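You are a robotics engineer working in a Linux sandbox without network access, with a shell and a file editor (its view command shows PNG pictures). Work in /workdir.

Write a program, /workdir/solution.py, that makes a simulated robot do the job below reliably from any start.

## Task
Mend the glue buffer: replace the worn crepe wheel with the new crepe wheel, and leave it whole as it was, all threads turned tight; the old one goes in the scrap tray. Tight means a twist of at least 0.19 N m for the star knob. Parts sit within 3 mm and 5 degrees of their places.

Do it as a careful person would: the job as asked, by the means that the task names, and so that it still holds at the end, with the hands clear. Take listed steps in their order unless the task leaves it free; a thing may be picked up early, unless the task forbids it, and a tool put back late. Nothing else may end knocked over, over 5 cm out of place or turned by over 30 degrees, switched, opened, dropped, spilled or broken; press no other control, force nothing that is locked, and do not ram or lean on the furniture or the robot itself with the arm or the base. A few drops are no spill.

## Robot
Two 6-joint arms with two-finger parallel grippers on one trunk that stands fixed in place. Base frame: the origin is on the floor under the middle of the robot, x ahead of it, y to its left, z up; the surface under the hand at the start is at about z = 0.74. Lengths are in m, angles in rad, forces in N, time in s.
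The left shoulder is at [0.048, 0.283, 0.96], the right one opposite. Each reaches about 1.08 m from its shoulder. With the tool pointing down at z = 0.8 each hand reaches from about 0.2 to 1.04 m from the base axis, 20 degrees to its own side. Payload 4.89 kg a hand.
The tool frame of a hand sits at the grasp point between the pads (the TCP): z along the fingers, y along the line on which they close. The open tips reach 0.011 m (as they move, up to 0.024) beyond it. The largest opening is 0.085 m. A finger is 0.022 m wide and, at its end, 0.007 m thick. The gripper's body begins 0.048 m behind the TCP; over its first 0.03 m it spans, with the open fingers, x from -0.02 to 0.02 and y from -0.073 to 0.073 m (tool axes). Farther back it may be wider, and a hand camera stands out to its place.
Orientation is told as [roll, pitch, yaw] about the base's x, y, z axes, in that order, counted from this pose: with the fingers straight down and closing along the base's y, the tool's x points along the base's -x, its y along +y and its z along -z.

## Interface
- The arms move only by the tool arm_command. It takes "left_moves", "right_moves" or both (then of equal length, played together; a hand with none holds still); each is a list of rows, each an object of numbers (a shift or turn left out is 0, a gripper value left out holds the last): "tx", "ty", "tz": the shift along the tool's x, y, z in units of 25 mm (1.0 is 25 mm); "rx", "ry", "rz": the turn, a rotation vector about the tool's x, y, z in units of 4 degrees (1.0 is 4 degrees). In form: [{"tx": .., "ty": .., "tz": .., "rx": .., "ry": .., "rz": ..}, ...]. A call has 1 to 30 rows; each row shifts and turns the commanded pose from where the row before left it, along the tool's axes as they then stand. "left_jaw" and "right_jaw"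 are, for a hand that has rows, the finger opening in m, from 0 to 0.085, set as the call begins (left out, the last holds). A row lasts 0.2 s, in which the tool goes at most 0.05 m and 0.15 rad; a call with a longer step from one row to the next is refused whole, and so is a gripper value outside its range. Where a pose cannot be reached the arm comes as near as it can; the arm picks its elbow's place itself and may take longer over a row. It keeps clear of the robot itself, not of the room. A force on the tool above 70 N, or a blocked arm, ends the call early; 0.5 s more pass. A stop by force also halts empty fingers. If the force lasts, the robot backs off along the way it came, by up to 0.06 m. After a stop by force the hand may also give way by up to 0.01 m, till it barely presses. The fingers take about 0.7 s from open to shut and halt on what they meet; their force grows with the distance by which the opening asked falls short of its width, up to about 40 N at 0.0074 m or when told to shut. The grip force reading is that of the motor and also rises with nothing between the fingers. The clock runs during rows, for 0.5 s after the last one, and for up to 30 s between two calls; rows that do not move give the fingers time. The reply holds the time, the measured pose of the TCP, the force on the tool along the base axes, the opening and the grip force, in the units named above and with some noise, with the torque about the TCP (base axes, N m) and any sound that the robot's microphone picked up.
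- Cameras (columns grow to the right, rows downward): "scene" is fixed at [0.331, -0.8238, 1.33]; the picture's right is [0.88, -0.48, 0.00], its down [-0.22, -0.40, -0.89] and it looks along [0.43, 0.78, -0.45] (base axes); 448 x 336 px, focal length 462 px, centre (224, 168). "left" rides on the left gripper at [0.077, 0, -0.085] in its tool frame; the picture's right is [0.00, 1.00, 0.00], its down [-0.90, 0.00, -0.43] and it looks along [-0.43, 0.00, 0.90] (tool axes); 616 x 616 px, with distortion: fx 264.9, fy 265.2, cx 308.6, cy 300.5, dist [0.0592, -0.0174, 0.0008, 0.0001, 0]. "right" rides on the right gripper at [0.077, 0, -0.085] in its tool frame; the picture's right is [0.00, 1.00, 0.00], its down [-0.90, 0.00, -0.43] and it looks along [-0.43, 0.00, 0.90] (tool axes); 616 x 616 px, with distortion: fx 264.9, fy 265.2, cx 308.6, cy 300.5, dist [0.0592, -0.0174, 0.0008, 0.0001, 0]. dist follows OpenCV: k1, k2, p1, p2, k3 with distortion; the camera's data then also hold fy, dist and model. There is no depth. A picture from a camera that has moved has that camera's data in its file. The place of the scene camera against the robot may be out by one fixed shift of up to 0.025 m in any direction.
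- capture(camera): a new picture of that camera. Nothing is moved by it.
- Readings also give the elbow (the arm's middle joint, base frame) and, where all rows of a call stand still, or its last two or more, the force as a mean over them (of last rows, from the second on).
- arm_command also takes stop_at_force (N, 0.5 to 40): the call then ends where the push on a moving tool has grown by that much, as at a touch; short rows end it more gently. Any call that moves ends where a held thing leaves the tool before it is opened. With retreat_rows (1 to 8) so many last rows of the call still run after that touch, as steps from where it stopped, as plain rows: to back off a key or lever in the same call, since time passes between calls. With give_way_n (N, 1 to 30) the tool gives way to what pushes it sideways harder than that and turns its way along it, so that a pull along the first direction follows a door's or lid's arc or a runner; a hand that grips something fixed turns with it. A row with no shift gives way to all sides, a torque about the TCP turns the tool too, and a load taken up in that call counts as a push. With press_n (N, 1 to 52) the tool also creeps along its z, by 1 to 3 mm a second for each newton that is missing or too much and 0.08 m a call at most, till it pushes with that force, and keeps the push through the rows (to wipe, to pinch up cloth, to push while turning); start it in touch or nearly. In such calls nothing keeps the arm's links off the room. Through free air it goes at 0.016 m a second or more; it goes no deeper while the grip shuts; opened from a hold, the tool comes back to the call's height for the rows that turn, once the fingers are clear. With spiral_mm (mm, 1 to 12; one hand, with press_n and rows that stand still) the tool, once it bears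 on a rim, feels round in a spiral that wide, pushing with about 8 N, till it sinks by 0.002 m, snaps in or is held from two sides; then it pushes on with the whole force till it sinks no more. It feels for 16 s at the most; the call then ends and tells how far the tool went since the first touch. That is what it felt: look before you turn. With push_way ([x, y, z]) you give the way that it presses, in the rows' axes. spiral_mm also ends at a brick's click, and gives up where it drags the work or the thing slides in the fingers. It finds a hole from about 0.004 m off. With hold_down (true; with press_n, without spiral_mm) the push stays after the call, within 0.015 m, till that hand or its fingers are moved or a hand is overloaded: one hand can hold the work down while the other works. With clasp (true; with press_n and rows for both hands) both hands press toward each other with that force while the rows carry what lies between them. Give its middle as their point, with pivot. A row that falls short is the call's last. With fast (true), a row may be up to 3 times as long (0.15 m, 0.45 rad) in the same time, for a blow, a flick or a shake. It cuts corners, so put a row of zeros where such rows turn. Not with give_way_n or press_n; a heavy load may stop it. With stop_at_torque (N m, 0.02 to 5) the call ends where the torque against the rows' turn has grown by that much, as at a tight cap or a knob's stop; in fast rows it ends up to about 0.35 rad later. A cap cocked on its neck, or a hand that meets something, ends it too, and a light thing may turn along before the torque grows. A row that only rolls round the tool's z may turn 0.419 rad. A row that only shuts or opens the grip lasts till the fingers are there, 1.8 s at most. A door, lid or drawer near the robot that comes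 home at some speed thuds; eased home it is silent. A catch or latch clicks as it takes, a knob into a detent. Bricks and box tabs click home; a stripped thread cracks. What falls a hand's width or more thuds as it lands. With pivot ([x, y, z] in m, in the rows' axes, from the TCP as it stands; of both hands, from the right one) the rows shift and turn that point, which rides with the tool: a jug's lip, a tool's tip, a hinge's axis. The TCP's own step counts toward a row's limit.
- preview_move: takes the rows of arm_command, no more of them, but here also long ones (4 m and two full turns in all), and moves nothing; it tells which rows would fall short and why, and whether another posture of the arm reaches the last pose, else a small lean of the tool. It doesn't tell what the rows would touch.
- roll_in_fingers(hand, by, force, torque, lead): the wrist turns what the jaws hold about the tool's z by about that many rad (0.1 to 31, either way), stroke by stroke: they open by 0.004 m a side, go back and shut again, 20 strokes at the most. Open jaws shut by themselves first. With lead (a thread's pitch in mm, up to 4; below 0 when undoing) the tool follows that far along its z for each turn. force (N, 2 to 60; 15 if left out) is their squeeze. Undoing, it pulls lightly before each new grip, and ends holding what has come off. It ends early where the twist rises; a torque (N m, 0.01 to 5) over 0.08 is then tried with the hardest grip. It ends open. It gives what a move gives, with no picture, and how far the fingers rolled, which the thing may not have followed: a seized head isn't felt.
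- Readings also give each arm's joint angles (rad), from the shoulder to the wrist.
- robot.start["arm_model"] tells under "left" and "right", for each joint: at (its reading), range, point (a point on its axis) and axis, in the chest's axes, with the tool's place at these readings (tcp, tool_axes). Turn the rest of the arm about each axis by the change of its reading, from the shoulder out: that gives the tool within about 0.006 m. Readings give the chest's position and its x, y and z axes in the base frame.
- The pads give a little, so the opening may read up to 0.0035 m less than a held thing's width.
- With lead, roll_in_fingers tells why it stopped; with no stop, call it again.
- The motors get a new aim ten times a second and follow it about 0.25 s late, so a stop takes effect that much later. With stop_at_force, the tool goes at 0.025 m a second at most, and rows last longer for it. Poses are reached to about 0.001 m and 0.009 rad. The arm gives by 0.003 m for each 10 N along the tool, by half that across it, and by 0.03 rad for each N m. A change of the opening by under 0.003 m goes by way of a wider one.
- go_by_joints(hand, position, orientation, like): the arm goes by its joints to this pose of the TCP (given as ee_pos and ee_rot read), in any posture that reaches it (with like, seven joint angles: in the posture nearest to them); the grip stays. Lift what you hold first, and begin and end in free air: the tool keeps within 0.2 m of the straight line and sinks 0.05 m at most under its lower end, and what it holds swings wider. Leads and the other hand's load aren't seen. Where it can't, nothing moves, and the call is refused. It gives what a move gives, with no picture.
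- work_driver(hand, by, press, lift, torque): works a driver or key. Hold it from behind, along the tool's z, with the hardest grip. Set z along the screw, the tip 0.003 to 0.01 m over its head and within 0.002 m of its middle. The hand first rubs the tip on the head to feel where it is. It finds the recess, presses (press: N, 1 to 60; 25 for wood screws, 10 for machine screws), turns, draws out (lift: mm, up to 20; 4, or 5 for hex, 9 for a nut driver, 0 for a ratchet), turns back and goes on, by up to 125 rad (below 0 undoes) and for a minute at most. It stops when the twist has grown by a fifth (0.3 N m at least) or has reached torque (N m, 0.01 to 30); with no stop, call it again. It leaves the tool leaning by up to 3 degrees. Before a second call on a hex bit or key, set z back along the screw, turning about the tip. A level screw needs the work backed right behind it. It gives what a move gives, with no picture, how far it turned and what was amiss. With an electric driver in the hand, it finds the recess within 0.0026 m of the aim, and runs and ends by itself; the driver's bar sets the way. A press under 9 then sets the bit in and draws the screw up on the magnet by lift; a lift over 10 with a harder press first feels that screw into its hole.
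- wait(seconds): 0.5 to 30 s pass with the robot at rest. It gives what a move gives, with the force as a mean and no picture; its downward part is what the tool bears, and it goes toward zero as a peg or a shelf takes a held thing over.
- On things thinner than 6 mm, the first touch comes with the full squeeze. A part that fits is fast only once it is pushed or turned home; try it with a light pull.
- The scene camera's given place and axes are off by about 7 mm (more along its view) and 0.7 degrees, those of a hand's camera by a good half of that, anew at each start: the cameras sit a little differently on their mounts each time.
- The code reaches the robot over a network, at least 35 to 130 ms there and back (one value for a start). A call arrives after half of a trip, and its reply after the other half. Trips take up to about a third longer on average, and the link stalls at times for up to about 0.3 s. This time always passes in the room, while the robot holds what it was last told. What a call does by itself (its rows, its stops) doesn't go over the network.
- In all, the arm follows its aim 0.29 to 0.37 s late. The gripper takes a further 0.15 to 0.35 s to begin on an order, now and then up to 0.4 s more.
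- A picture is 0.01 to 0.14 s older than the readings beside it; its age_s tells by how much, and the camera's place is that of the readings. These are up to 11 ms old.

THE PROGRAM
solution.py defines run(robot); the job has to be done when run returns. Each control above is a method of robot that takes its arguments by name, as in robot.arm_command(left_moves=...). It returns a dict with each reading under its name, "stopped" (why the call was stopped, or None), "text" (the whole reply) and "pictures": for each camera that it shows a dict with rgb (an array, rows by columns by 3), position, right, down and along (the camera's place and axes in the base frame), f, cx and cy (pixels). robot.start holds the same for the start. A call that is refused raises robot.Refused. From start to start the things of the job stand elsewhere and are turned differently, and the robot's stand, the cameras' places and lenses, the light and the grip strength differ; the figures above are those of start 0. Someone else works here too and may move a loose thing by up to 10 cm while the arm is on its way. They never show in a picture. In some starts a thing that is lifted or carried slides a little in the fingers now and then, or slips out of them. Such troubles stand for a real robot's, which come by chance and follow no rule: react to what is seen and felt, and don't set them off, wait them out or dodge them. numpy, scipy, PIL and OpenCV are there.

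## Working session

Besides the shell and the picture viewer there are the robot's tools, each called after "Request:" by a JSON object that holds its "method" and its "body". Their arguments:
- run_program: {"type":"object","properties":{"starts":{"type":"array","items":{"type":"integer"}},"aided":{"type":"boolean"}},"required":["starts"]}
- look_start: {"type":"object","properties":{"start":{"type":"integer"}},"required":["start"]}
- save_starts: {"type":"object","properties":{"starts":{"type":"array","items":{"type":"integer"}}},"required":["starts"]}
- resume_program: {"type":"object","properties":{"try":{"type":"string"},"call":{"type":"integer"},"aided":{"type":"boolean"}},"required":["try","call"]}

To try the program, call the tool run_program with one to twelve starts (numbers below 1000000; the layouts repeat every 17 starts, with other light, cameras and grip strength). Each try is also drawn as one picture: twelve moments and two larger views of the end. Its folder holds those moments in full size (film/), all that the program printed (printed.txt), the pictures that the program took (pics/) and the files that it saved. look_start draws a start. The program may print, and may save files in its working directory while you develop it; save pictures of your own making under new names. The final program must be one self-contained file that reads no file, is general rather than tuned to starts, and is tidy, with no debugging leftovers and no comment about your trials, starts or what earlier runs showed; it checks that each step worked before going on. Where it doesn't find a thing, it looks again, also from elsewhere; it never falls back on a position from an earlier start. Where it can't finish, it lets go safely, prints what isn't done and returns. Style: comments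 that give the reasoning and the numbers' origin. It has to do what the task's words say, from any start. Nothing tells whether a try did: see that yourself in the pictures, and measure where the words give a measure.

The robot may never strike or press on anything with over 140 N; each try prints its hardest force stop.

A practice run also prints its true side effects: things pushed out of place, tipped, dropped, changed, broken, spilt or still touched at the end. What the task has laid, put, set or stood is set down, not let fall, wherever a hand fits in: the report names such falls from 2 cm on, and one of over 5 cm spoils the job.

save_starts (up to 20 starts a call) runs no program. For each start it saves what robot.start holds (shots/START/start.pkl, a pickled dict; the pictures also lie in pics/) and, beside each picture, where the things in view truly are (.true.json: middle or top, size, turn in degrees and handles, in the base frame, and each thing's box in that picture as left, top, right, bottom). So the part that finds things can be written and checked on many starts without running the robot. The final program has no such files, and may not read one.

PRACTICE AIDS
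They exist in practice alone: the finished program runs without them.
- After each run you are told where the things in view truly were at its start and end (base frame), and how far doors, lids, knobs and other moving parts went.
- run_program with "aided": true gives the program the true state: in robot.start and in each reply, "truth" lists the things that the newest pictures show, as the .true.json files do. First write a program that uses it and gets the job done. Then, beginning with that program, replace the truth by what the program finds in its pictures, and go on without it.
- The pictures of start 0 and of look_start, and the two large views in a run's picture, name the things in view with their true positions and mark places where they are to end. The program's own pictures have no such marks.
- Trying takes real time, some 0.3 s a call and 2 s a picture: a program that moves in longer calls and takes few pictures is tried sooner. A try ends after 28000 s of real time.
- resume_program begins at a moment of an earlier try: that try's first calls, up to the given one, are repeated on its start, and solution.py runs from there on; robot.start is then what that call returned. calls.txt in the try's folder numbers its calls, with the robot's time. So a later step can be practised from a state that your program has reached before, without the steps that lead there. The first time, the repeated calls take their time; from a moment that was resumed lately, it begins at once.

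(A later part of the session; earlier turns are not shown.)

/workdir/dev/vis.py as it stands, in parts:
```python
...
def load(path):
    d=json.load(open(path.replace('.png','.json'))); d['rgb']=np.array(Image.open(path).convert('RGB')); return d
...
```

Request:
{"method": "run_program", "body": {"starts": [0,4,12,1,5,7,8,10], "aided": true}}

```text
start 0: the program ran to its end; ended at 609 s after 299 calls; force stops 0; side effects: none; picture: runs/013_start0/film.png
truly, at the start (base frame, m): new crepe wheel middle [0.657, -0.291, 0.76], turned -157.0 degrees; steel flange middle [0.7, -0.05, 0.886], turned -90.0 degrees; star knob middle [0.7, -0.05, 0.904], turned -90.0 degrees; worn crepe wheel middle [0.7, -0.05, 0.86], turned -90.0 degrees; scrap tray top [0.73, 0.222, 0.744], turned -53.0 degrees; scrap tray middle [0.73, 0.222, 0.757], turned -53.0 degrees
truly, at the end (base frame, m): new crepe wheel middle [0.7, -0.05, 0.86], turned 179.0 degrees; steel flange middle [0.7, -0.049, 0.886], turned -93.0 degrees; star knob middle [0.7, -0.05, 0.904], turned 139.0 degrees; worn crepe wheel middle [0.731, 0.221, 0.764], turned -59.0 degrees; scrap tray top [0.731, 0.222, 0.744], turned -53.0 degrees
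Attempt 1: the star knob slipped out of the fingers.
The wheel is changed.

start 4: the program ran to its end; ended at 87 s after 50 calls; force stops 0; side effects: none; picture: runs/013_start4/film.png
truly, at the start (base frame, m): new crepe wheel middle [0.807, -0.305, 0.76], turned -174.0 degrees; steel flange middle [0.85, -0.1, 0.886], turned -90.0 degrees; star knob middle [0.85, -0.1, 0.904], turned -90.0 degrees; worn crepe wheel middle [0.85, -0.1, 0.86], turned -90.0 degrees; scrap tray top [0.849, 0.214, 0.744], turned -106.0 degrees
truly, at the end (base frame, m): new crepe wheel middle [0.807, -0.305, 0.76], turned -174.0 degrees; steel flange middle [0.85, -0.1, 0.886], turned -90.0 degrees; star knob middle [0.85, -0.1, 0.904], turned -90.0 degrees; worn crepe wheel middle [0.85, -0.1, 0.86], turned -90.0 degrees; scrap tray top [0.849, 0.214, 0.744], turned -106.0 degrees
Attempt 1: the right hand does not reach [ 0.9  -0.09  0.96].
Attempt 2: the right hand does not reach [ 0.9  -0.09  0.96].
Attempt 3: the right hand does not reach [ 0.9  -0.09  0.96].
Attempt 4: the right hand does not reach [ 0.9  -0.09  0.96].
Attempt 5: the right hand does not reach [ 0.9  -0.09  0.96].
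Not done: take off the star knob; take off the flange; take off the worn wheel; fit the new wheel; fit the flange; screw the star knob tight; put the worn wheel in the scrap tray.

start 12: the program ran to its end; ended at 571 s after 288 calls; force stops 0; side effects: none; picture: runs/013_start12/film.png
truly, at the start (base frame, m): new crepe wheel middle [0.845, -0.323, 0.76], turned 34.0 degrees; steel flange middle [0.8, -0.1, 0.886], turned -90.0 degrees; star knob middle [0.8, -0.1, 0.904], turned -90.0 degrees; worn crepe wheel middle [0.8, -0.1, 0.86], turned -90.0 degrees; scrap tray top [0.888, 0.215, 0.744], turned -87.0 degrees
truly, at the end (base frame, m): new crepe wheel middle [0.8, -0.101, 0.86], turned 90.0 degrees; steel flange middle [0.8, -0.1, 0.886], turned -98.0 degrees; star knob middle [0.8, -0.1, 0.904], turned 155.0 degrees; worn crepe wheel middle [0.888, 0.215, 0.764], turned -55.0 degrees; scrap tray top [0.888, 0.215, 0.744], turned -87.0 degrees
The wheel is changed.

start 1: the program ran to its end; ended at 599 s after 286 calls; force stops 0; side effects: none; picture: runs/013_start1/film.png
truly, at the start (base frame, m): new crepe wheel middle [0.666, -0.344, 0.76], turned 88.0 degrees; steel flange middle [0.65, -0.1, 0.886], turned -90.0 degrees; star knob middle [0.65, -0.1, 0.904], turned -90.0 degrees; worn crepe wheel middle [0.65, -0.1, 0.86], turned -90.0 degrees; scrap tray top [0.63, 0.201, 0.744], turned -53.0 degrees
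truly, at the end (base frame, m): new crepe wheel middle [0.65, -0.1, 0.86], turned 90.0 degrees; steel flange middle [0.649, -0.1, 0.886], turned -95.0 degrees; star knob middle [0.65, -0.1, 0.904], turned 143.0 degrees; worn crepe wheel middle [0.631, 0.201, 0.764], turned -49.0 degrees; scrap tray top [0.63, 0.201, 0.744], turned -53.0 degrees
The wheel is changed.

start 5: the program ran to its end; ended at 90 s after 50 calls; force stops 0; side effects: none; picture: runs/013_start5/film.png
truly, at the start (base frame, m): new crepe wheel middle [0.677, -0.198, 0.76], turned -59.0 degrees; steel flange middle [0.8, 0.0, 0.886], turned -90.0 degrees; star knob middle [0.8, 0.0, 0.904], turned -90.0 degrees; worn crepe wheel middle [0.8, 0.0, 0.86], turned -90.0 degrees; scrap tray top [0.779, 0.392, 0.744], turned -83.0 degrees
truly, at the end (base frame, m): new crepe wheel middle [0.677, -0.198, 0.76], turned -59.0 degrees; steel flange middle [0.8, 0.0, 0.886], turned -90.0 degrees; star knob middle [0.8, 0.0, 0.904], turned -90.0 degrees; worn crepe wheel middle [0.8, 0.0, 0.86], turned -90.0 degrees; scrap tray top [0.779, 0.392, 0.744], turned -83.0 degrees
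Attempt 1: the right hand does not reach [0.85 0.02 0.96].
Attempt 2: the right hand does not reach [0.85 0.02 0.96].
Attempt 3: the right hand does not reach [0.85 0.02 0.96].
Attempt 4: the right hand does not reach [0.85 0.02 0.96].
Attempt 5: the right hand does not reach [0.85 0.02 0.96].
Not done: take off the star knob; take off the flange; take off the worn wheel; fit the new wheel; fit the flange; screw the star knob tight; put the worn wheel in the scrap tray.

start 7: the program ran to its end; ended at 575 s after 280 calls; force stops 0; side effects: none; picture: runs/013_start7/film.png
truly, at the start (base frame, m): new crepe wheel middle [0.738, -0.228, 0.76], turned -85.0 degrees; steel flange middle [0.75, -0.05, 0.886], turned -90.0 degrees; star knob middle [0.75, -0.05, 0.904], turned -90.0 degrees; worn crepe wheel middle [0.75, -0.05, 0.86], turned -90.0 degrees; scrap tray top [0.785, 0.353, 0.744], turned -103.0 degrees
truly, at the end (base frame, m): new crepe wheel middle [0.75, -0.05, 0.86], turned -91.0 degrees; steel flange middle [0.75, -0.05, 0.886], turned -94.0 degrees; star knob middle [0.75, -0.05, 0.904], turned 146.0 degrees; worn crepe wheel middle [0.786, 0.352, 0.764], turned -48.0 degrees; scrap tray top [0.786, 0.353, 0.744], turned -103.0 degrees
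The wheel is changed.

start 8: the program ran to its end; ended at 582 s after 291 calls; force stops 0; side effects: none; picture: runs/013_start8/film.png
truly, at the start (base frame, m): new crepe wheel middle [0.793, -0.207, 0.76], turned 41.0 degrees; steel flange middle [0.8, 0.0, 0.886], turned -90.0 degrees; star knob middle [0.8, 0.0, 0.904], turned -90.0 degrees; worn crepe wheel middle [0.8, 0.0, 0.86], turned -90.0 degrees; scrap tray top [0.895, 0.286, 0.744], turned -75.0 degrees
truly, at the end (base frame, m): new crepe wheel middle [0.8, 0.0, 0.86], turned 0.0 degrees; steel flange middle [0.801, -0.001, 0.886], turned -92.0 degrees; star knob middle [0.8, 0.0, 0.904], turned 150.0 degrees; worn crepe wheel middle [0.894, 0.285, 0.764], turned -61.0 degrees; scrap tray top [0.895, 0.286, 0.744], turned -75.0 degrees
The wheel is changed.

start 10: the program ran to its end; ended at 251 s after 125 calls; force stops 0; side effects: none; picture: runs/013_start10/film.png
truly, at the start (base frame, m): new crepe wheel middle [0.821, -0.236, 0.76], turned -59.0 degrees; steel flange middle [0.8, 0.0, 0.886], turned -90.0 degrees; star knob middle [0.8, 0.0, 0.904], turned -90.0 degrees; worn crepe wheel middle [0.8, 0.0, 0.86], turned -90.0 degrees; scrap tray top [0.775, 0.29, 0.744], turned -125.0 degrees
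truly, at the end (base frame, m): new crepe wheel middle [0.821, -0.236, 0.76], turned -59.0 degrees; steel flange middle [0.8, 0.0, 0.886], turned -90.0 degrees; star knob middle [0.587, -0.059, 0.752], turned -46.0 degrees; worn crepe wheel middle [0.8, 0.0, 0.86], turned -90.0 degrees; scrap tray top [0.775, 0.29, 0.744], turned -125.0 degrees
Attempt 1: the right hand does not reach [0.85 0.02 0.96].
Attempt 2: the right hand does not reach [0.85 0.02 0.96].
Attempt 1: the right hand does not reach [0.85 0.02 0.96].
Attempt 2: the right hand does not reach [0.85 0.02 0.96].
Attempt 3: the right hand does not reach [0.85 0.02 0.96].
Attempt 4: the right hand does not reach [0.85 0.02 0.96].
Attempt 5: the right hand does not reach [0.85 0.02 0.96].
Not done: take off the flange; take off the worn wheel; fit the new wheel; fit the flange; screw the star knob tight; put the worn wheel in the scrap tray.
```

```bash
cd /workdir; grep -v candidate runs/013_start5/log.txt | sed 's/capture .*/capture/' | cut -c1-250 | sed -n 1,36p; python - <<'EOF'
import pickle,numpy as np
s=pickle.load(open('shots/5/start.pkl','rb')) if __import__('os').path.exists('shots/5/start.pkl') else None
import glob
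if s is None: print(glob.glob('shots/*')[:3])
else:
    m=s['arm_model']['right']
    for k,v in m.items(): print(k,np.round(np.array(v),3).tolist())
EOF
```

```text
  #1 t2.8 l n10 {'jaw': 0.085} [0.399 0.419 1.118] e [-0.6 -0.3 -1.7] [0.000 0.000 0.000] F [-0.3   0.74 -0.13] T 0.020 w 85.000  
  #2 t4.6 r n5 {'jaw': 0.085} [0.641 -0.121 1.131] e [ 1.3 -0.6  0.6] [0.004 -0.098 0.000] F [0.44 0.12 0.41] T 0.030 w 85.400  
  #3 capture
  #4 t9.5 r n10 {'jaw': 0.085} [0.779 -0.010 1.004] e [ 0.2 -0.5 -1.8] [-0.005 -0.103 0.358] F [0.26 0.07 0.18] T 0.020 w 85.400  
  #5 capture
  #6 t11.6 r n4 {'jaw': 0.085} [0.770 -0.011 0.952] e [0.6 1.6 0.9] [0.001 -0.349 0.356] F [ 0.53  0.08 -0.13] T 0.000 w 85.400  
  #7 capture
  #8 t13.7 r n5 {'jaw': 0.085} [0.796 -0.003 0.951] e [-1.6 -0.3 -0.3] [0.000 0.003 0.358] F [-0.51 -0.13  0.4 ] T 0.010 w 85.400  
  #9 capture
  #10 t17.9 r n15 {'jaw': 0.085} [0.766 0.048 0.955] e [-0.3 -1.1 -1.4] [0.002 0.004 2.105] F [-0.2   0.03  0.25] T -0.040 w 85.400  
  #11 capture
  #12 t20.5 r n7 {'jaw': 0.085} [0.798 -0.002 0.951] e [ 0.6  1.  -0.4] [0.002 0.004 2.759] F [ 0.37  0.05 -0.05] T -0.040 w 85.400  
  #13 capture
  #14 t27.8 r n30 {'jaw': 0.085} [0.808 -0.062 0.958] e [ 0.1 -0.1  1.7] [-0.002 0.002 -1.395] F [ 0.   0.4 -0.2] T -0.030 w 85.400  
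  #15 t28.9 r n2 {'jaw': 0.085} [0.808 -0.062 0.958] e [ 0.1 -0.1  1.7] [-0.002 0.001 -1.393] F [-0.06 -0.06 -0.29] T -0.040 w 85.400  
  #16 capture
  #17 t31.5 r n7 {'jaw': 0.085} [0.796 -0.002 0.953] e [-1.5  0.6  1.5] [-0.002 0.000 -2.044] F [-0.23  0.16  0.24] T 0.030 w 85.400  
  #18 capture
calibrated right [ 0.2877  2.9762 -2.6848  1.8093 -1.3139 -5.7928] [0.8008 0.0007 0.841 ] 0.786
  #19 t37.8 r n17 {'jaw': 0.085} [0.590 -0.058 1.071] e [-0.8  1.5 -0.1] [0.000 -0.002 0.000] F [-0.3  -0.12 -0.24] T 0.020 w 85.400  
  #20 capture
free spot [ 0.5908 -0.0593  0.741 ] 0.103
  #21 t40.8 r n12 {'jaw': 0.085} [0.838 0.015 0.962] e [-9.9 -3.5  5.4] [0.004 -0.005 0.342] F [ 0.6  0.2 -0.4] T -0.010 w 85.400  
  #22 t41.7 r n3 {'jaw': 0.085} [0.839 0.015 0.960] e [-8.6 -3.6  3. ] [0.005 -0.005 0.351] F [-0.5  0.1  0.2] T -0.040 w 85.400  
TROUBLE the right hand does not reach [0.85 0.02 0.96]
  #23 t42.7 r n1 {'jaw': 0.085} [0.839 0.015 0.960] e [0.  0.  0.1] [0.005 -0.007 0.351] F [0.06 0.   0.14] T 0.020 w 85.400  
  #24 t44.1 r n3  [0.839 0.015 0.960] e [0.  0.  0.1] [0.005 -0.007 0.351] F [ 0.03 -0.04  0.05] T -0.010 w 85.400  
  #25 t47.4 r n12 {'jaw': 0.085} [0.588 -0.057 1.068] e [-2.6  2.5 -2.6] [-0.007 -0.003 0.004] F [-0.43 -0.2   0.08] T 0.020 w 85.400  
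  #26 capture
free spot [ 0.5908 -0.0593  0.741 ] 0.103
  #27 t50.3 r n12 {'jaw': 0.085} [0.838 0.014 0.961] e [-9.2 -3.9  3.9] [0.002 -0.005 0.345] F [-0.2  1.2 -1.1] T 0.040 w 85.400  
  #28 t51.3 r n3 {'jaw': 0.085} [0.839 0.015 0.959] e [-8.2 -3.8  1.9] [0.002 -0.005 0.345] F [1.4 0.4 0. ] T -0.010 w 85.400  
TROUBLE the right hand does not reach [0.85 0.02 0.96]
  #29 t52.4 r n1 {'jaw': 0.085} [0.839 0.015 0.959] e [-0.1  0.   0.1] [0.002 -0.005 0.345] F [0.16 0.33 0.26] T 0.000 w 85.400  
  #30 t53.7 r n3  [0.839 0.015 0.959] e [-0.1  0.   0.1] [0.002 -0.005 0.345] F [0.   0.19 0.13] T -0.020 w 85.400  
  #31 t57.0 r n12 {'jaw': 0.085} [0.590 -0.062 1.070] e [-0.9 -2.7 -0.9] [0.002 -0.002 0.004] F [-0.39 -0.02 -0.06] T -0.020 w 85.400  
at [0.217, 0.196, 0.0, 1.473, 1.669, 1.57, 0.217]
range [[-2.967, 2.967], [-1.658, 1.955], [0.0, 0.0], [0.035, 2.862], [-1.152, 4.765], [-2.967, 2.967], [-3.054, 3.054]]
point [[0.06, -0.42, 0.0], [0.03, -0.285, 0.0], [0.03, -0.285, 0.0], [0.139, -0.395, 0.417], [0.52, -0.312, 0.378], [0.493, -0.187, 0.378], [0.591, -0.166, 0.278]]
axis [[0.0, 0.0, 1.0], [-0.215, 0.977, 0.0], [0.0, 0.0, 0.0], [-0.215, 0.977, 0.0], [0.215, -0.977, 0.0], [-0.977, -0.215, 0.0], [-0.0, 0.001, -1.0]]Traceback (most recent call last):
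    return bound(*args, **kwds)
numpy._core._exceptions._UFuncOutputCastingError: Cannot cast ufunc 'multiply' output from dtype('float64') to dtype('bool') with casting rule 'same_kind'

During handling of the above exception, another exception occurred:

Traceback (most recent call last):
  File "<stdin>", line 7, in <module>
numpy._core._exceptions._UFuncOutputCastingError: Cannot cast ufunc 'multiply' output from dtype('float64') to dtype('bool') with casting rule 'same_kind'
```

```bash
cd /workdir && for s in 0 12 1 7 8; do echo "== $s"; grep -v '^  #\|candidate\|    fit' runs/013_start$s/log.txt | cut -c1-200; done
```

```text
== 0
calibrated right [  0.5125   1.9538   6.3272   0.4659 -11.0628  -6.4813] [ 0.6983 -0.0496  0.8398] 0.753
free spot [ 0.4883 -0.1096  0.7398] 0.114
on spindle star knob [[-0.0561 -0.0271 -0.0249] 30.032 0.000]
TROUBLE the star knob slipped out of the fingers
free spot [0.5083 0.0004 0.7398] 0.090
in hand star knob [[-1.623   1.6046  2.1436] [  0.3991  -1.5609 -46.7939] [0.5067 0.001  0.7885]]
set down star knob True [-0.3753  1.4689 -1.5616]
free spot [ 0.4683 -0.1116  0.7398] 0.090
on spindle flange [[-0.1247 -0.0369  0.3818] 0.072 0.000]
in hand flange [[-0.1059  1.0304  0.6942] [-0.0225 -0.1559 -0.0273] [ 0.4675 -0.1113  0.7879]]
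set down flange True [-0.3507 -0.0346 -0.0148]
free spot [0.4883 0.1204 0.7398] 0.090
on spindle worn wheel [[-0.0724 -0.1583 -0.028 ] -0.153 0.000]
in hand worn wheel [[-0.3828  1.2134  0.3067] [ 0.192  -0.4229  0.0377] [0.4887 0.1216 0.7892]]
set down worn wheel True [-0.0962 -0.4347 -0.4347]
in hand new wheel [[ 0.3236 -0.3378 -0.493 ] [ 0.0104 -0.4453 -0.1112] [ 0.6972 -0.0508  0.9247]]
pushed new wheel 5 24.593
pushed new wheel 15 0.393
on spindle new wheel [[-0.0747  0.1112  0.1776] 87.832 0.000]
in hand flange [[0.1368 1.0463 0.078 ] [ 0.0107 -0.1897 -0.0048] [ 0.6978 -0.0495  0.9244]]
pushed flange 5 0.316
on spindle flange [[0.2465 0.6544 0.1594] 0.371 0.000]
in hand star knob [[-3.3552 -0.4754  0.6391] [ 0.6072  0.2905 -0.6329] [ 0.6948 -0.0474  0.9232]]
pushed star knob 5 -0.898
on spindle star knob [[-0.2002  0.0055  0.3222] 18.913 0.000]
    tray [0.7263 0.2242] [0.1361 0.1446]
calibrated left [ 0.6524 -0.8285 -0.3767  5.1569  6.6805  2.7745] [0.4889 0.12   0.7408] 0.896
    tray [0.7297 0.2217] [0.1352 0.1456]
in hand worn wheel [[-0.1845  0.1656 -0.7828] [-0.1866 -0.2363 -0.5667] [0.7306 0.222  0.7947]]
set down worn wheel True [0.1026 0.1727 1.2842]
    tray [0.7302 0.2221] [0.1348 0.1456]
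== 12
calibrated right [ 0.0224  1.6678 -5.4526  4.706   2.5693 -0.572 ] [ 0.801  -0.0992  0.8402] 0.793
free spot [ 0.591  -0.1592  0.7402] 0.116
on spindle star knob [[0.0382 0.0985 0.0528] 30.021 0.000]
in hand star knob [[-3.5184  0.8536  1.1323] [ -0.5884   0.9926 -29.5875] [ 0.595  -0.1578  0.7907]]
set down star knob True [ 0.3434 -0.1587 -1.3246]
free spot [ 0.591  -0.0392  0.7402] 0.090
on spindle flange [[-0.0574 -0.0346  0.2066] -0.460 0.000]
in hand flange [[-0.317   0.6532  0.6528] [-0.0814 -0.0279 -0.0269] [ 0.5913 -0.0386  0.7888]]
set down flange True [-0.0521  0.0925 -0.347 ]
free spot [0.583  0.0908 0.7402] 0.090
on spindle worn wheel [[-0.0857 -0.1351 -0.3896] 0.045 0.000]
in hand worn wheel [[-0.507   0.1796 -0.1128] [  0.1096   0.082  -89.5625] [0.5829 0.0916 0.7889]]
set down worn wheel True [-0.0324  0.216  -0.0819]
in hand new wheel [[-0.4763 -0.1105 -0.0954] [  0.2682  -0.1882 -89.7539] [ 0.8015 -0.0991  0.9243]]
pushed new wheel 5 0.093
on spindle new wheel [[-0.2247 -0.4881 -0.5229] -0.670 0.000]
in hand flange [[0.4652 0.6728 0.5488] [-0.0431 -0.0547 -0.023 ] [ 0.7999 -0.0983  0.9233]]
pushed flange 5 -0.650
on spindle flange [[ 0.0847  0.1251 -0.065 ] -0.510 0.000]
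in hand star knob [[ 1.3675 -1.0267  1.4816] [-0.2458  0.8114 -0.1341] [ 0.8029 -0.0991  0.9231]]
pushed star knob 5 -1.384
on spindle star knob [[ 0.0199  0.145  -0.0988] 34.374 0.000]
    tray [0.8766 0.2169] [0.1427 0.1397]
calibrated left [ -1.0959  -2.0047 -10.8691   5.7907   3.6079   1.5432] [0.5823 0.0902 0.7401] 0.886
    tray [0.8892 0.2148] [0.1348 0.1447]
in hand worn wheel [[-0.5695  0.3678 -0.2273] [-0.2179 -0.2676 -0.1883] [0.89   0.2151 0.7923]]
set down worn wheel True [0.278  0.6023 0.2263]
    tray [0.8894 0.2153] [0.135  0.1445]
== 1
calibrated right [-0.0831  4.7942  6.7742 -1.6816 -1.4195  2.9059] [ 0.6511 -0.1012  0.8415] 0.758
free spot [ 0.4411 -0.1612  0.7415] 0.108
on spindle star knob [[ 0.04   -0.1198  0.1969] 30.270 0.000]
in hand star knob [[-1.6488 -1.2926  1.0977] [ -0.4693  -0.2679 -24.3919] [ 0.4437 -0.1625  0.7912]]
set down star knob True [ 0.1531 -1.2526 -1.086 ]
free spot [ 0.4271 -0.0432  0.7415] 0.090
on spindle flange [[ 0.0407 -0.1864  0.208 ] -0.748 0.000]
in hand flange [[ 1.2311 -1.8468  0.3022] [-0.2415  0.9212  0.0048] [ 0.4266 -0.0452  0.7906]]
set down flange True [0.608  0.3152 0.2954]
free spot [0.4471 0.0848 0.7415] 0.090
on spindle worn wheel [[ 0.2813 -0.2058 -0.2607] -0.061 0.000]
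in hand worn wheel [[ 0.7993 -1.5968 -0.1292] [ 0.0782 -0.2524 -0.139 ] [0.4476 0.0837 0.7912]]
set down worn wheel True [-0.5576  0.0319  0.1717]
in hand new wheel [[-0.4802 -0.8354 -0.4678] [-0.1749 -0.3656 -0.0809] [ 0.6509 -0.1014  0.9267]]
pushed new wheel 5 0.777
on spindle new wheel [[ 0.2597 -0.6037 -0.6534] 89.920 0.000]
in hand flange [[-0.6516 -1.2573 -0.3346] [-0.0399 -0.1203 -0.011 ] [ 0.6513 -0.1025  0.9256]]
pushed flange 5 0.131
on spindle flange [[-0.6139 -0.0261 -0.092 ] -0.869 0.000]
in hand star knob [[1.7285 0.6517 0.7727] [ 0.8454  0.7523 -0.0186] [ 0.6527 -0.1021  0.925 ]]
pushed star knob 5 -0.981
on spindle star knob [[ 0.081  -0.1116 -0.0149] 23.679 0.000]
    tray [0.6296 0.1945] [0.1335 0.1441]
calibrated left [ 3.7143  0.4878  4.6049 -1.4206 -4.0583 -0.4818] [0.4465 0.0854 0.7408] 0.823
    tray [0.632  0.2005] [0.1336 0.1436]
in hand worn wheel [[-0.3085 -0.0855  0.8153] [ 0.037  -0.2965 -1.7943] [0.6317 0.2006 0.7944]]
set down worn wheel True [ 0.5706  0.3525 -0.7171]
    tray [0.6319 0.2006] [0.1335 0.1436]
== 7
calibrated right [ 3.3691 -0.165   6.7128  8.6673 -0.0521  4.2534] [ 0.7494 -0.051   0.8398] 0.715
free spot [ 0.5394 -0.111   0.7398] 0.115
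on spindle star knob [[-0.1373  0.0315 -0.2675] 29.928 0.000]
in hand star knob [[ 0.9636 -0.83    1.1542] [  0.0488   0.7735 -27.4284] [ 0.5388 -0.1123  0.7896]]
set down star knob True [ 0.221   0.1416 -1.3381]
free spot [0.5334 0.009  0.7398] 0.090
on spindle flange [[-0.2659 -0.0503  0.2889] -1.495 0.000]
in hand flange [[-0.2992 -0.7438  0.6148] [-0.1945 -0.1663 -0.0318] [0.5335 0.0089 0.7887]]
set down flange True [-0.1333  0.3115 -0.225 ]
free spot [0.5394 0.137  0.7398] 0.090
on spindle worn wheel [[-0.1315 -0.2046  0.1743] 88.329 0.000]
in hand worn wheel [[ 0.3097 -0.2479  0.2109] [-0.0257 -0.3783 -1.2375] [0.5402 0.137  0.7882]]
set down worn wheel True [-0.7696 -0.6287  0.267 ]
in hand new wheel [[-0.2172 -0.0905 -0.4919] [-0.0262 -0.5931  0.1099] [ 0.7497 -0.0503  0.924 ]]
pushed new wheel 5 0.492
on spindle new wheel [[-0.2442 -0.5015  0.0093] 88.163 0.000]
in hand flange [[-0.1517 -0.645   0.2541] [-0.0938 -0.2095 -0.0286] [ 0.7499 -0.0523  0.9228]]
pushed flange 5 -0.155
on spindle flange [[ 0.1741  0.4476 -0.0254] -1.036 0.000]
in hand star knob [[-1.958   0.9186  0.757 ] [0.4996 0.4651 0.7488] [ 0.7475 -0.0514  0.9221]]
pushed star knob 5 -0.931
on spindle star knob [[-0.2075 -0.1697  0.1224] 25.816 0.000]
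    tray [0.7833 0.3448] [0.1503 0.1392]
calibrated left [ 1.5307 -2.2583 -0.6467 -0.8001 -4.9095 -3.2245] [0.5392 0.1369 0.7407] 0.917
    tray [0.7856 0.352 ] [0.1453 0.1355]
in hand worn wheel [[ 0.7503 -0.3454 -0.5961] [-0.224  -0.2648 -0.4911] [0.7851 0.3518 0.7944]]
set down worn wheel True [-0.0576  0.0462  0.8976]
    tray [0.7856 0.3521] [0.1449 0.1355]
== 8
calibrated right [-3.7704 -2.3093  0.1963 14.6149 -2.0414  0.0095] [0.7986 0.0001 0.8392] 0.692
free spot [ 0.5886 -0.0599  0.7392] 0.120
on spindle star knob [[-0.1558 -0.0564  0.2111] 29.754 0.000]
in hand star knob [[-0.906   0.7984  1.4932] [ -0.6664   1.8233 -28.4182] [ 0.5899 -0.0578  0.7883]]
set down star knob True [-0.3126 -0.4138 -1.4244]
free spot [0.5886 0.0601 0.7392] 0.090
on spindle flange [[-0.0608 -0.2278  0.3444] -1.410 0.000]
in hand flange [[-0.472   0.8512  0.4791] [-0.2487 -0.1762 -0.0183] [0.5885 0.0618 0.7881]]
set down flange True [ 0.1182  0.0866 -0.0399]
free spot [0.5886 0.1881 0.7392] 0.090
on spindle worn wheel [[-0.234  -0.2398  0.1327] 0.781 0.000]
in hand worn wheel [[-1.1823  0.9299 -0.0546] [ 0.0492 -0.3235  1.1983] [0.5886 0.1896 0.7898]]
set down worn wheel True [ 0.2253 -0.5582  0.1846]
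in hand new wheel [[ 0.3929 -0.0212 -0.0996] [-0.075  -0.4099 -0.2976] [0.7973 0.0009 0.9231]]
pushed new wheel 5 34.708
pushed new wheel 15 0.302
on spindle new wheel [[-1.102  -0.2547  0.6101] -0.052 0.000]
in hand flange [[-0.0219  0.7903  0.1976] [-0.3068 -0.5985 -0.0405] [0.7965 0.0008 0.9233]]
pushed flange 5 -0.203
on spindle flange [[ 0.5311 -0.4405  0.1638] 0.445 0.000]
in hand star knob [[-4.2215  0.071   1.2949] [-0.6657  0.5055 -0.3394] [ 0.7929 -0.0002  0.9216]]
pushed star knob 5 -1.421
on spindle star knob [[-0.1091 -0.0771 -0.2611] 30.334 0.000]
    tray [0.882  0.2906] [0.151 0.145]
calibrated left [-0.0402 -0.4664  4.0375  5.8706 12.6129  2.7578] [0.5887 0.1877 0.7396] 0.945
    tray [0.8944 0.286 ] [0.1352 0.1455]
in hand worn wheel [[ 0.3307  0.8475 -0.4288] [-0.0424 -0.2515 -0.4235] [0.8948 0.2861 0.7948]]
set down worn wheel True [-1.6818 -0.7473  0.5252]
    tray [0.8943 0.2859] [0.1349 0.1455]
```

```bash
cd /workdir && grep -v candidate runs/013_start0/log.txt | cut -c1-260 | sed -n 20,100p; cat runs/013_start0/printed.txt | head
```

```text
  #19 t38.1 r n17 {'jaw': 0.085} [0.487 -0.110 1.071] e [-1.1 -0.   1.4] [0.002 -0.004 -0.005] F [-0.24 -0.26  0.05] T -0.020 w 85.100  
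  #20 capture | new [0.657, -0.291, 0.76] y-157.0 t0 | steel [0.7, -0.05, 0.886] y-90.0 t0 | star [0.7, -0.05, 0.904] y-90.0 t0 | worn [0.7, -0.05, 0.86] y-90.0 t0 | scrap [0.73, 0.222, 0.744] y-53.0 t
free spot [ 0.4883 -0.1096  0.7398] 0.114
  #21 t41.4 r n12 {'jaw': 0.085} [0.746 -0.033 0.957] e [ 0.6 -0.5  1. ] [0.002 0.000 0.346] F [0.71 0.43 0.19] T 0.000 w 85.100  
  #22 capture | new [0.657, -0.291, 0.76] y-157.0 t0 | steel [0.7, -0.05, 0.886] y-90.0 t0 | star [0.7, -0.05, 0.904] y-90.0 t0 | worn [0.7, -0.05, 0.86] y-90.0 t0 | scrap [0.73, 0.222, 0.744] y-53.0 t | scrap [0.73, 0.222, 0.757] y-53.0 t0
  #23 t43.0 r n4 {'jaw': 0.085} [0.700 -0.051 0.958] e [ 1.9 -1.   2. ] [0.002 -0.002 0.346] F [-0.21 -0.35 -0.36] T -0.040 w 85.100  
  #24 capture | new [0.657, -0.291, 0.76] y-157.0 t0 | steel [0.7, -0.05, 0.886] y-90.0 t0 | star [0.7, -0.05, 0.904] y-90.0 t0 | worn [0.7, -0.05, 0.86] y-90.0 t0 | scrap [0.73, 0.222, 0.744] y-53.0 t | scrap [0.73, 0.222, 0.757] y-53.0 t0
    fit star knob [ 0.6982 -0.0496  0.8918] 0.000 30.053 0.819
on spindle star knob [[-0.0561 -0.0271 -0.0249] 30.032 0.000]
  #25 t48.3 r n21 {'jaw': 0.057} [0.698 -0.049 0.945] e [-0.1  0.4 -0.6] [0.000 0.000 -2.276] F [0.25 0.1  0.08] T 0.000 w 57.400  
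  #26 t50.2 r n6 {'force': 8} [0.698 -0.049 0.922] e [-0.2  0.8 -0.2] [-0.002 0.000 -2.274] F [ 0.1  0.  -0.5] T 0.000 w 57.400  
  #27 t51.8 r n1 {'jaw': 0} [0.700 -0.050 0.922] e [ 1.4 -0.7  0.2] [0.005 0.002 -2.276] F [ 3.63 -1.92  0.27] T 0.100 w 38.100  
  #28 t55.3 r n14  [0.700 -0.050 0.923] e [ 1.9 -0.6  0.3] [0.003 0.000 2.957] F [ 4.6 -2.1 -0.3] T -0.020 w 38.100  
  #29 t57.1 r n1 {'jaw': 0.053} [0.700 -0.050 0.923] e [ 1.9 -0.6  0.3] [0.003 0.000 2.960] F [ 0.1  -0.1   0.34] T -0.010 w 53.400  
  #30 t60.6 r n14  [0.698 -0.049 0.923] e [-0.8  0.5  0. ] [-0.002 -0.002 -2.276] F [-0.5  0.2  0.6] T 0.020 w 53.400  
  #31 t62.0 r n3  [0.698 -0.049 0.923] e [-0.8  0.5  0. ] [-0.002 -0.002 -2.274] F [-0.1   0.36  0.02] T 0.000 w 53.400  
  #32 t64.2 r n1 {'jaw': 0} [0.699 -0.051 0.924] e [ 1.2 -1.3  1. ] [0.003 -0.002 -2.276] F [ 2.23 -3.    0.04] T 0.050 w 35.300  
  #33 t67.7 r n14  [0.699 -0.050 0.925] e [ 1.2 -0.5  0.9] [0.001 -0.002 2.962] F [ 2.3 -0.9  1.1] T -0.060 w 35.300  
  #34 t69.0 r n1 {'jaw': 0.053} [0.698 -0.050 0.925] e [-0.  -0.1  0.9] [0.002 -0.002 2.965] F [ 0.74 -0.43 -0.13] T -0.030 w 52.900  
  #35 t72.6 r n14  [0.698 -0.049 0.925] e [-0.   0.   1.2] [0.000 0.002 -2.277] F [-0.2 -1.6 -0.2] T 0.030 w 52.900  
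  #36 t74.1 r n3  [0.698 -0.050 0.925] e [-0.3  0.1  1.3] [0.002 0.002 -2.276] F [-0.08  0.12  0.08] T 0.010 w 52.900  
  #37 t75.6 r n1 {'jaw': 0} [0.699 -0.051 0.926] e [ 1.2 -1.   1.5] [0.005 0.003 -2.278] F [ 3.03 -1.14  0.11] T -0.020 w 37.700  
  #38 t79.2 r n14  [0.699 -0.050 0.927] e [ 1.  -0.4  1.5] [0.003 0.002 2.962] F [ 2.3 -2.3  2.1] T 0.000 w 37.700  
  #39 t80.5 r n1 {'jaw': 0.053} [0.699 -0.050 0.926] e [0.3 0.1 0.3] [0.003 0.002 2.964] F [ 0.87 -0.32  0.27] T -0.050 w 53.300  
  #40 t84.0 r n14  [0.699 -0.049 0.926] e [0.4 0.4 0.3] [-0.003 0.002 -2.274] F [ 0.8 -0.5 -0.7] T 0.020 w 53.300  
  #41 t85.4 r n3  [0.699 -0.049 0.926] e [0.3 0.3 0.5] [-0.003 0.002 -2.274] F [-0.13 -0.16  0.02] T 0.010 w 53.300  
  #42 t87.6 r n1 {'jaw': 0} [0.700 -0.050 0.926] e [ 1.4 -0.9  1.2] [0.002 0.003 -2.276] F [ 3.83 -1.3   0.09] T -0.020 w 37.500  
  #43 t91.1 r n14  [0.700 -0.050 0.927] e [ 1.2 -0.5  1. ] [0.000 0.004 2.957] F [ 4.9 -2.  -0.5] T -0.050 w 37.500  
  #44 t92.9 r n1 {'jaw': 0.053} [0.700 -0.050 0.927] e [ 1.3 -0.5  1.1] [-0.002 0.002 2.960] F [ 0.01 -0.11  0.12] T -0.010 w 53.800  
  #45 t96.4 r n14  [0.699 -0.049 0.927] e [0.2 0.2 1.2] [0.002 0.002 -2.276] F [ 0.2  0.4 -0.1] T 0.000 w 53.800  
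  #46 t97.8 r n3  [0.699 -0.049 0.927] e [0.2 0.3 1.2] [0.002 0.002 -2.276] F [-0.06 -0.11  0.32] T 0.010 w 53.800  
  #47 t100.0 r n1 {'jaw': 0} [0.699 -0.051 0.928] e [ 1.1 -1.   1.3] [0.007 0.002 -2.276] F [ 2.16 -1.55  1.15] T 0.000 w 35.200  
  #48 t103.5 r n14  [0.699 -0.050 0.929] e [ 1.  -0.4  1.4] [0.002 0.000 2.962] F [6.1 1.3 0.1] T -0.030 w 35.200  
  #49 t105.3 r n1 {'jaw': 0.053} [0.699 -0.050 0.929] e [ 1.  -0.4  1.5] [0.002 -0.002 2.964] F [ 0.3   0.   -0.02] T 0.000 w 53.000  
  #50 t108.8 r n14  [0.699 -0.050 0.928] e [0.4 0.  0.8] [-0.002 -0.003 -2.274] F [-0.2 -0.8  0.7] T -0.020 w 53.000  
  #51 t110.2 r n3  [0.699 -0.049 0.928] e [0.4 0.2 1.2] [-0.002 -0.004 -2.271] F [-0.17  0.06 -0.31] T -0.010 w 53.000  
  #52 t112.2 r n1 {'jaw': 0} [0.700 -0.050 0.928] e [ 1.5 -0.6  0.4] [0.001 -0.002 -2.272] F [ 3.9  -1.31  0.25] T 0.040 w 37.700  
  #53 t115.7 r n14  [0.700 -0.050 0.929] e [ 1.3 -0.5  0.3] [0.000 0.000 2.958] F [ 4.1  1.5 -2.9] T -0.010 w 37.700  
  #54 t117.0 r n3  [0.700 -0.050 0.929] e [ 1.3 -0.5 -3.7] [0.000 0.002 2.962] F [  8.64   2.12 -10.08] T -0.010 w 37.700  
  #55 t118.0 r n1  [0.700 -0.050 0.929] e [ 1.3 -0.5  0.3] [0.002 0.002 2.962] F [ 4.8  2.9 -2.8] T -0.010 w 37.700  
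  #56 t119.7 r n1 {'jaw': 0.053} [0.700 -0.050 0.929] e [ 1.4 -0.4  0.3] [0.002 0.002 2.962] F [0.16 0.1  0.02] T 0.000 w 53.300  
  #57 t123.3 r n14  [0.698 -0.050 0.930] e [ 0.1 -0.4  1.8] [-0.004 0.000 -2.276] F [0.1 0.4 0.4] T 0.000 w 53.300  
  #58 t124.6 r n3  [0.698 -0.050 0.930] e [ 0.  -0.4  2.1] [-0.004 0.000 -2.274] F [-0.21  0.1   0.12] T 0.030 w 53.300  
  #59 t126.9 r n1 {'jaw': 0} [0.699 -0.051 0.931] e [ 0.9 -1.2  2.1] [0.002 0.000 -2.276] F [ 2.22 -3.05  1.3 ] T 0.010 w 37.900  
  #60 t130.4 r n14  [0.699 -0.050 0.932] e [ 0.4 -0.3  2.1] [0.000 0.000 2.960] F [4.  0.  3.3] T -0.030 w 37.900  
  #61 t131.7 r n3  [0.699 -0.050 0.932] e [ 0.4 -0.3 -1.9] [0.002 -0.002 2.962] F [ 1.43  0.21 -7.01] T 0.020 w 37.900  
  #62 t132.7 r n1  [0.699 -0.050 0.932] e [ 0.4 -0.3  2.1] [0.002 0.000 2.962] F [-1.3 -0.2  0.5] T -0.010 w 37.900  
  #63 t134.0 r n1 {'jaw': 0.053} [0.699 -0.050 0.930] e [ 0.7 -0.3  1. ] [0.002 0.000 2.962] F [-0.4   0.05  0.53] T -0.020 w 53.600  
  #64 t137.5 r n14  [0.699 -0.050 0.931] e [ 0.2 -0.   1.3] [0.002 0.000 -2.274] F [ 0.6  0.2 -0.1] T -0.010 w 53.600  
  #65 t139.3 r n3  [0.699 -0.050 0.931] e [ 0.2 -0.1  1.6] [0.002 0.000 -2.274] F [-0.14  0.13  0.21] T 0.030 w 53.600  
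  #66 t141.5 r n1 {'jaw': 0} [0.699 -0.051 0.932] e [ 0.9 -1.6  2.4] [0.007 0.000 -2.274] F [ 2.16 -2.74  0.79] T 0.020 w 35.500  
  #67 t145.1 r n14  [0.698 -0.050 0.932] e [-0.1 -0.2  1.3] [0.002 0.004 2.963] F [0.5 0.6 0.4] T 0.020 w 35.500  
  #68 t146.5 r n3  [0.698 -0.050 0.935] e [-0.2 -0.4  0.5] [0.002 0.004 2.962] F [ 0.12 -0.12 -0.33] T 0.030 w 35.500  
  #69 t147.4 r n1  [0.698 -0.050 0.932] e [-0.  -0.2  1.5] [0.002 0.005 2.962] F [ 1.3 -1.  -0.7] T -0.010 w 35.500  
  #70 t149.0 r n4 {'force': 15} [0.698 -0.050 0.948] e [-0.5 -0.2  1. ] [0.002 0.004 2.962] F [ 0.5  0.7 -0.3] T 0.010 w 35.500  
  #71 t150.4 r n3  [0.698 -0.050 0.964] e [-0.4 -0.2  0.3] [0.002 0.004 2.962] F [ 0.16  0.06 -0.23] T -0.010 w 35.500  
  #72 t155.3 r n21  [0.489 -0.109 0.966] e [-0.1  0.4  2.3] [0.007 -0.003 0.374] F [-0.5  -0.28  0.03] T 0.030 w 0.000  {'heard': 'thud'}
  #73 t156.8 r n1 {'jaw': 0.053} [0.489 -0.109 0.966] e [-0.1  0.4  2.3] [0.007 -0.003 0.374] F [0.07 0.18 0.1 ] T 0.000 w 53.400  
TROUBLE the star knob slipped out of the fingers
  #74 t158.2 r n1 {'jaw': 0.069} [0.489 -0.109 0.966] e [-0.1  0.4  2.3] [0.007 -0.003 0.374] F [-0.23  0.04  0.08] T -0.030 w 69.700  
  #75 t159.5 r n3  [0.489 -0.109 0.966] e [-0.1  0.4  2.3] [0.007 -0.003 0.374] F [-0.01  0.06 -0.17] T 0.010 w 69.700  
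  #76 t161.5 r n6 {'jaw': 0.085} [0.489 -0.110 1.072] e [ 0.5 -0.7  2.5] [0.002 -0.005 0.000] F [-0.36 -0.34  0.45] T -0.020 w 85.400  
  #77 capture | new [0.657, -0.291, 0.76] y-157.0 t0 | steel [0.7, -0.05, 0.886] y-90.0 t0 | star [0.484, -0.111, 0.752] y-2.0 t0 | worn [0.7, -0.05, 0.86] y-90.0 t0 | scrap [0.73, 0.222, 0.744] y-53.0 t
free spot [0.5083 0.0004 0.7398] 0.090
  #78 t163.6 r n6 {'jaw': 0.085} [0.489 -0.110 0.970] e [ 1.1 -1.1 -0. ] [0.000 0.002 0.368] F [ 0.    0.35 -0.48] T -0.010 w 85.400  
  #79 capture | new [0.657, -0.291, 0.76] y-157.0 t0 | steel [0.7, -0.05, 0.886] y-90.0 t0 | star [0.484, -0.111, 0.752] y-2.0 t0 | worn [0.7, -0.05, 0.86] y-90.0 t0 | scrap [0.73, 0.222, 0.744] y-53.0 t
  #80 t167.7 r n12 {'jaw': 0.085} [0.481 -0.112 0.805] e [-1.  -0.8  1.7] [-0.004 0.004 1.682] F [ 0.29  0.01 -0.23] T 0.000 w 85.400  
  #81 capture | new [0.657, -0.291, 0.76] y-157.0 t0 | steel [0.7, -0.05, 0.886] y-90.0 t0 | star [0.484, -0.111, 0.752] y-2.0 t0 | worn [0.7, -0.05, 0.86] y-90.0 t0 | scrap [0.73, 0.222, 0.744] y-53.0 t | scrap [0.73, 0.222, 0.757] y-53.0 t0
    fit star knob [ 0.4821 -0.1106  0.7398] 0.000 -2.140 0.798
  #82 t169.3 r n3 {'jaw': 0.057} [0.481 -0.112 0.795] e [-0.6 -0.9  1.5] [0.002 0.000 1.683] F [-0.22  0.1  -0.41] T 0.020 w 57.300  
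  #83 t171.5 r n7 {'force': 8} [0.481 -0.110 0.771] e [-0.7  0.8  1.5] [0.000 0.000 1.683] F [-1.   0.4  0.3] T 0.010 w 57.300  
  #84 t173.0 r n1 {'jaw': 0} [0.481 -0.110 0.772] e [-0.6  0.7  1.6] [0.000 0.000 1.683] F [ 0.16 -0.03  0.32] T 0.000 w 37.600  
  #85 t174.3 r n3  [0.481 -0.110 0.790] e [-0.8  0.6  0.4] [0.000 0.000 1.683] F [-0.19 -0.24 -0.36] T 0.020 w 37.600  
  #86 t176.7 r n8  [0.479 -0.111 0.964] e [-2.9 -0.6  1.3] [0.000 0.000 1.683] F [-0.42 -0.28 -0.22] T 0.010 w 35.300  
  #87 t178.6 r n6  [0.507 0.001 0.963] e [-0.8 -0.1  0.7] [-0.005 -0.004 1.845] F [ 0.51  0.65 -0.69] T -0.020 w 35.300  
  #88 t185.0 r n14 {'force': 8} [0.508 0.001 0.825] e [ 0.3 -0.5  0.4] [-0.005 -0.002 1.845] F [-0.5 -0.2  0.6] T 0.010 w 35.300  
  #89 t186.3 r n3  [0.508 0.001 0.822] e [ 0.2 -0.7  0.8] [-0.005 -0.002 1.845] F [ 0.02 -0.07 -0.51] T -0.020 w 35.300  
  #90 capture | new [0.657, -0.291, 0.76] y-157.0 t0 | steel [0.7, -0.05, 0.886] y-90.0 t0 | star [0.509, -0.001, 0.803] y-6.0 t1 | worn [0.7, -0.05, 0.86] y-90.0 t0 | scrap [0.73, 0.222, 0.744] y-53.0 t | scrap [0.73, 0.222, 0.757] y-53.0 t0
    fit star knob [0.5067 0.0009 0.7885] 1.540 53.813 0.849
in hand star knob [[-1.623   1.6046  2.1436] [  0.3991  -1.5609 -46.7939] [0.5067 0.001  0.7885]]
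  #91 t187.9 r n3  [0.510 0.001 0.819] e [ 0.4 -0.1  0.5] [-0.005 0.023 1.845] F [ 0.05 -0.04 -0.51] T -0.010 w 35.300  
Attempt 1: the star knob slipped out of the fingers.
The wheel is changed.
```

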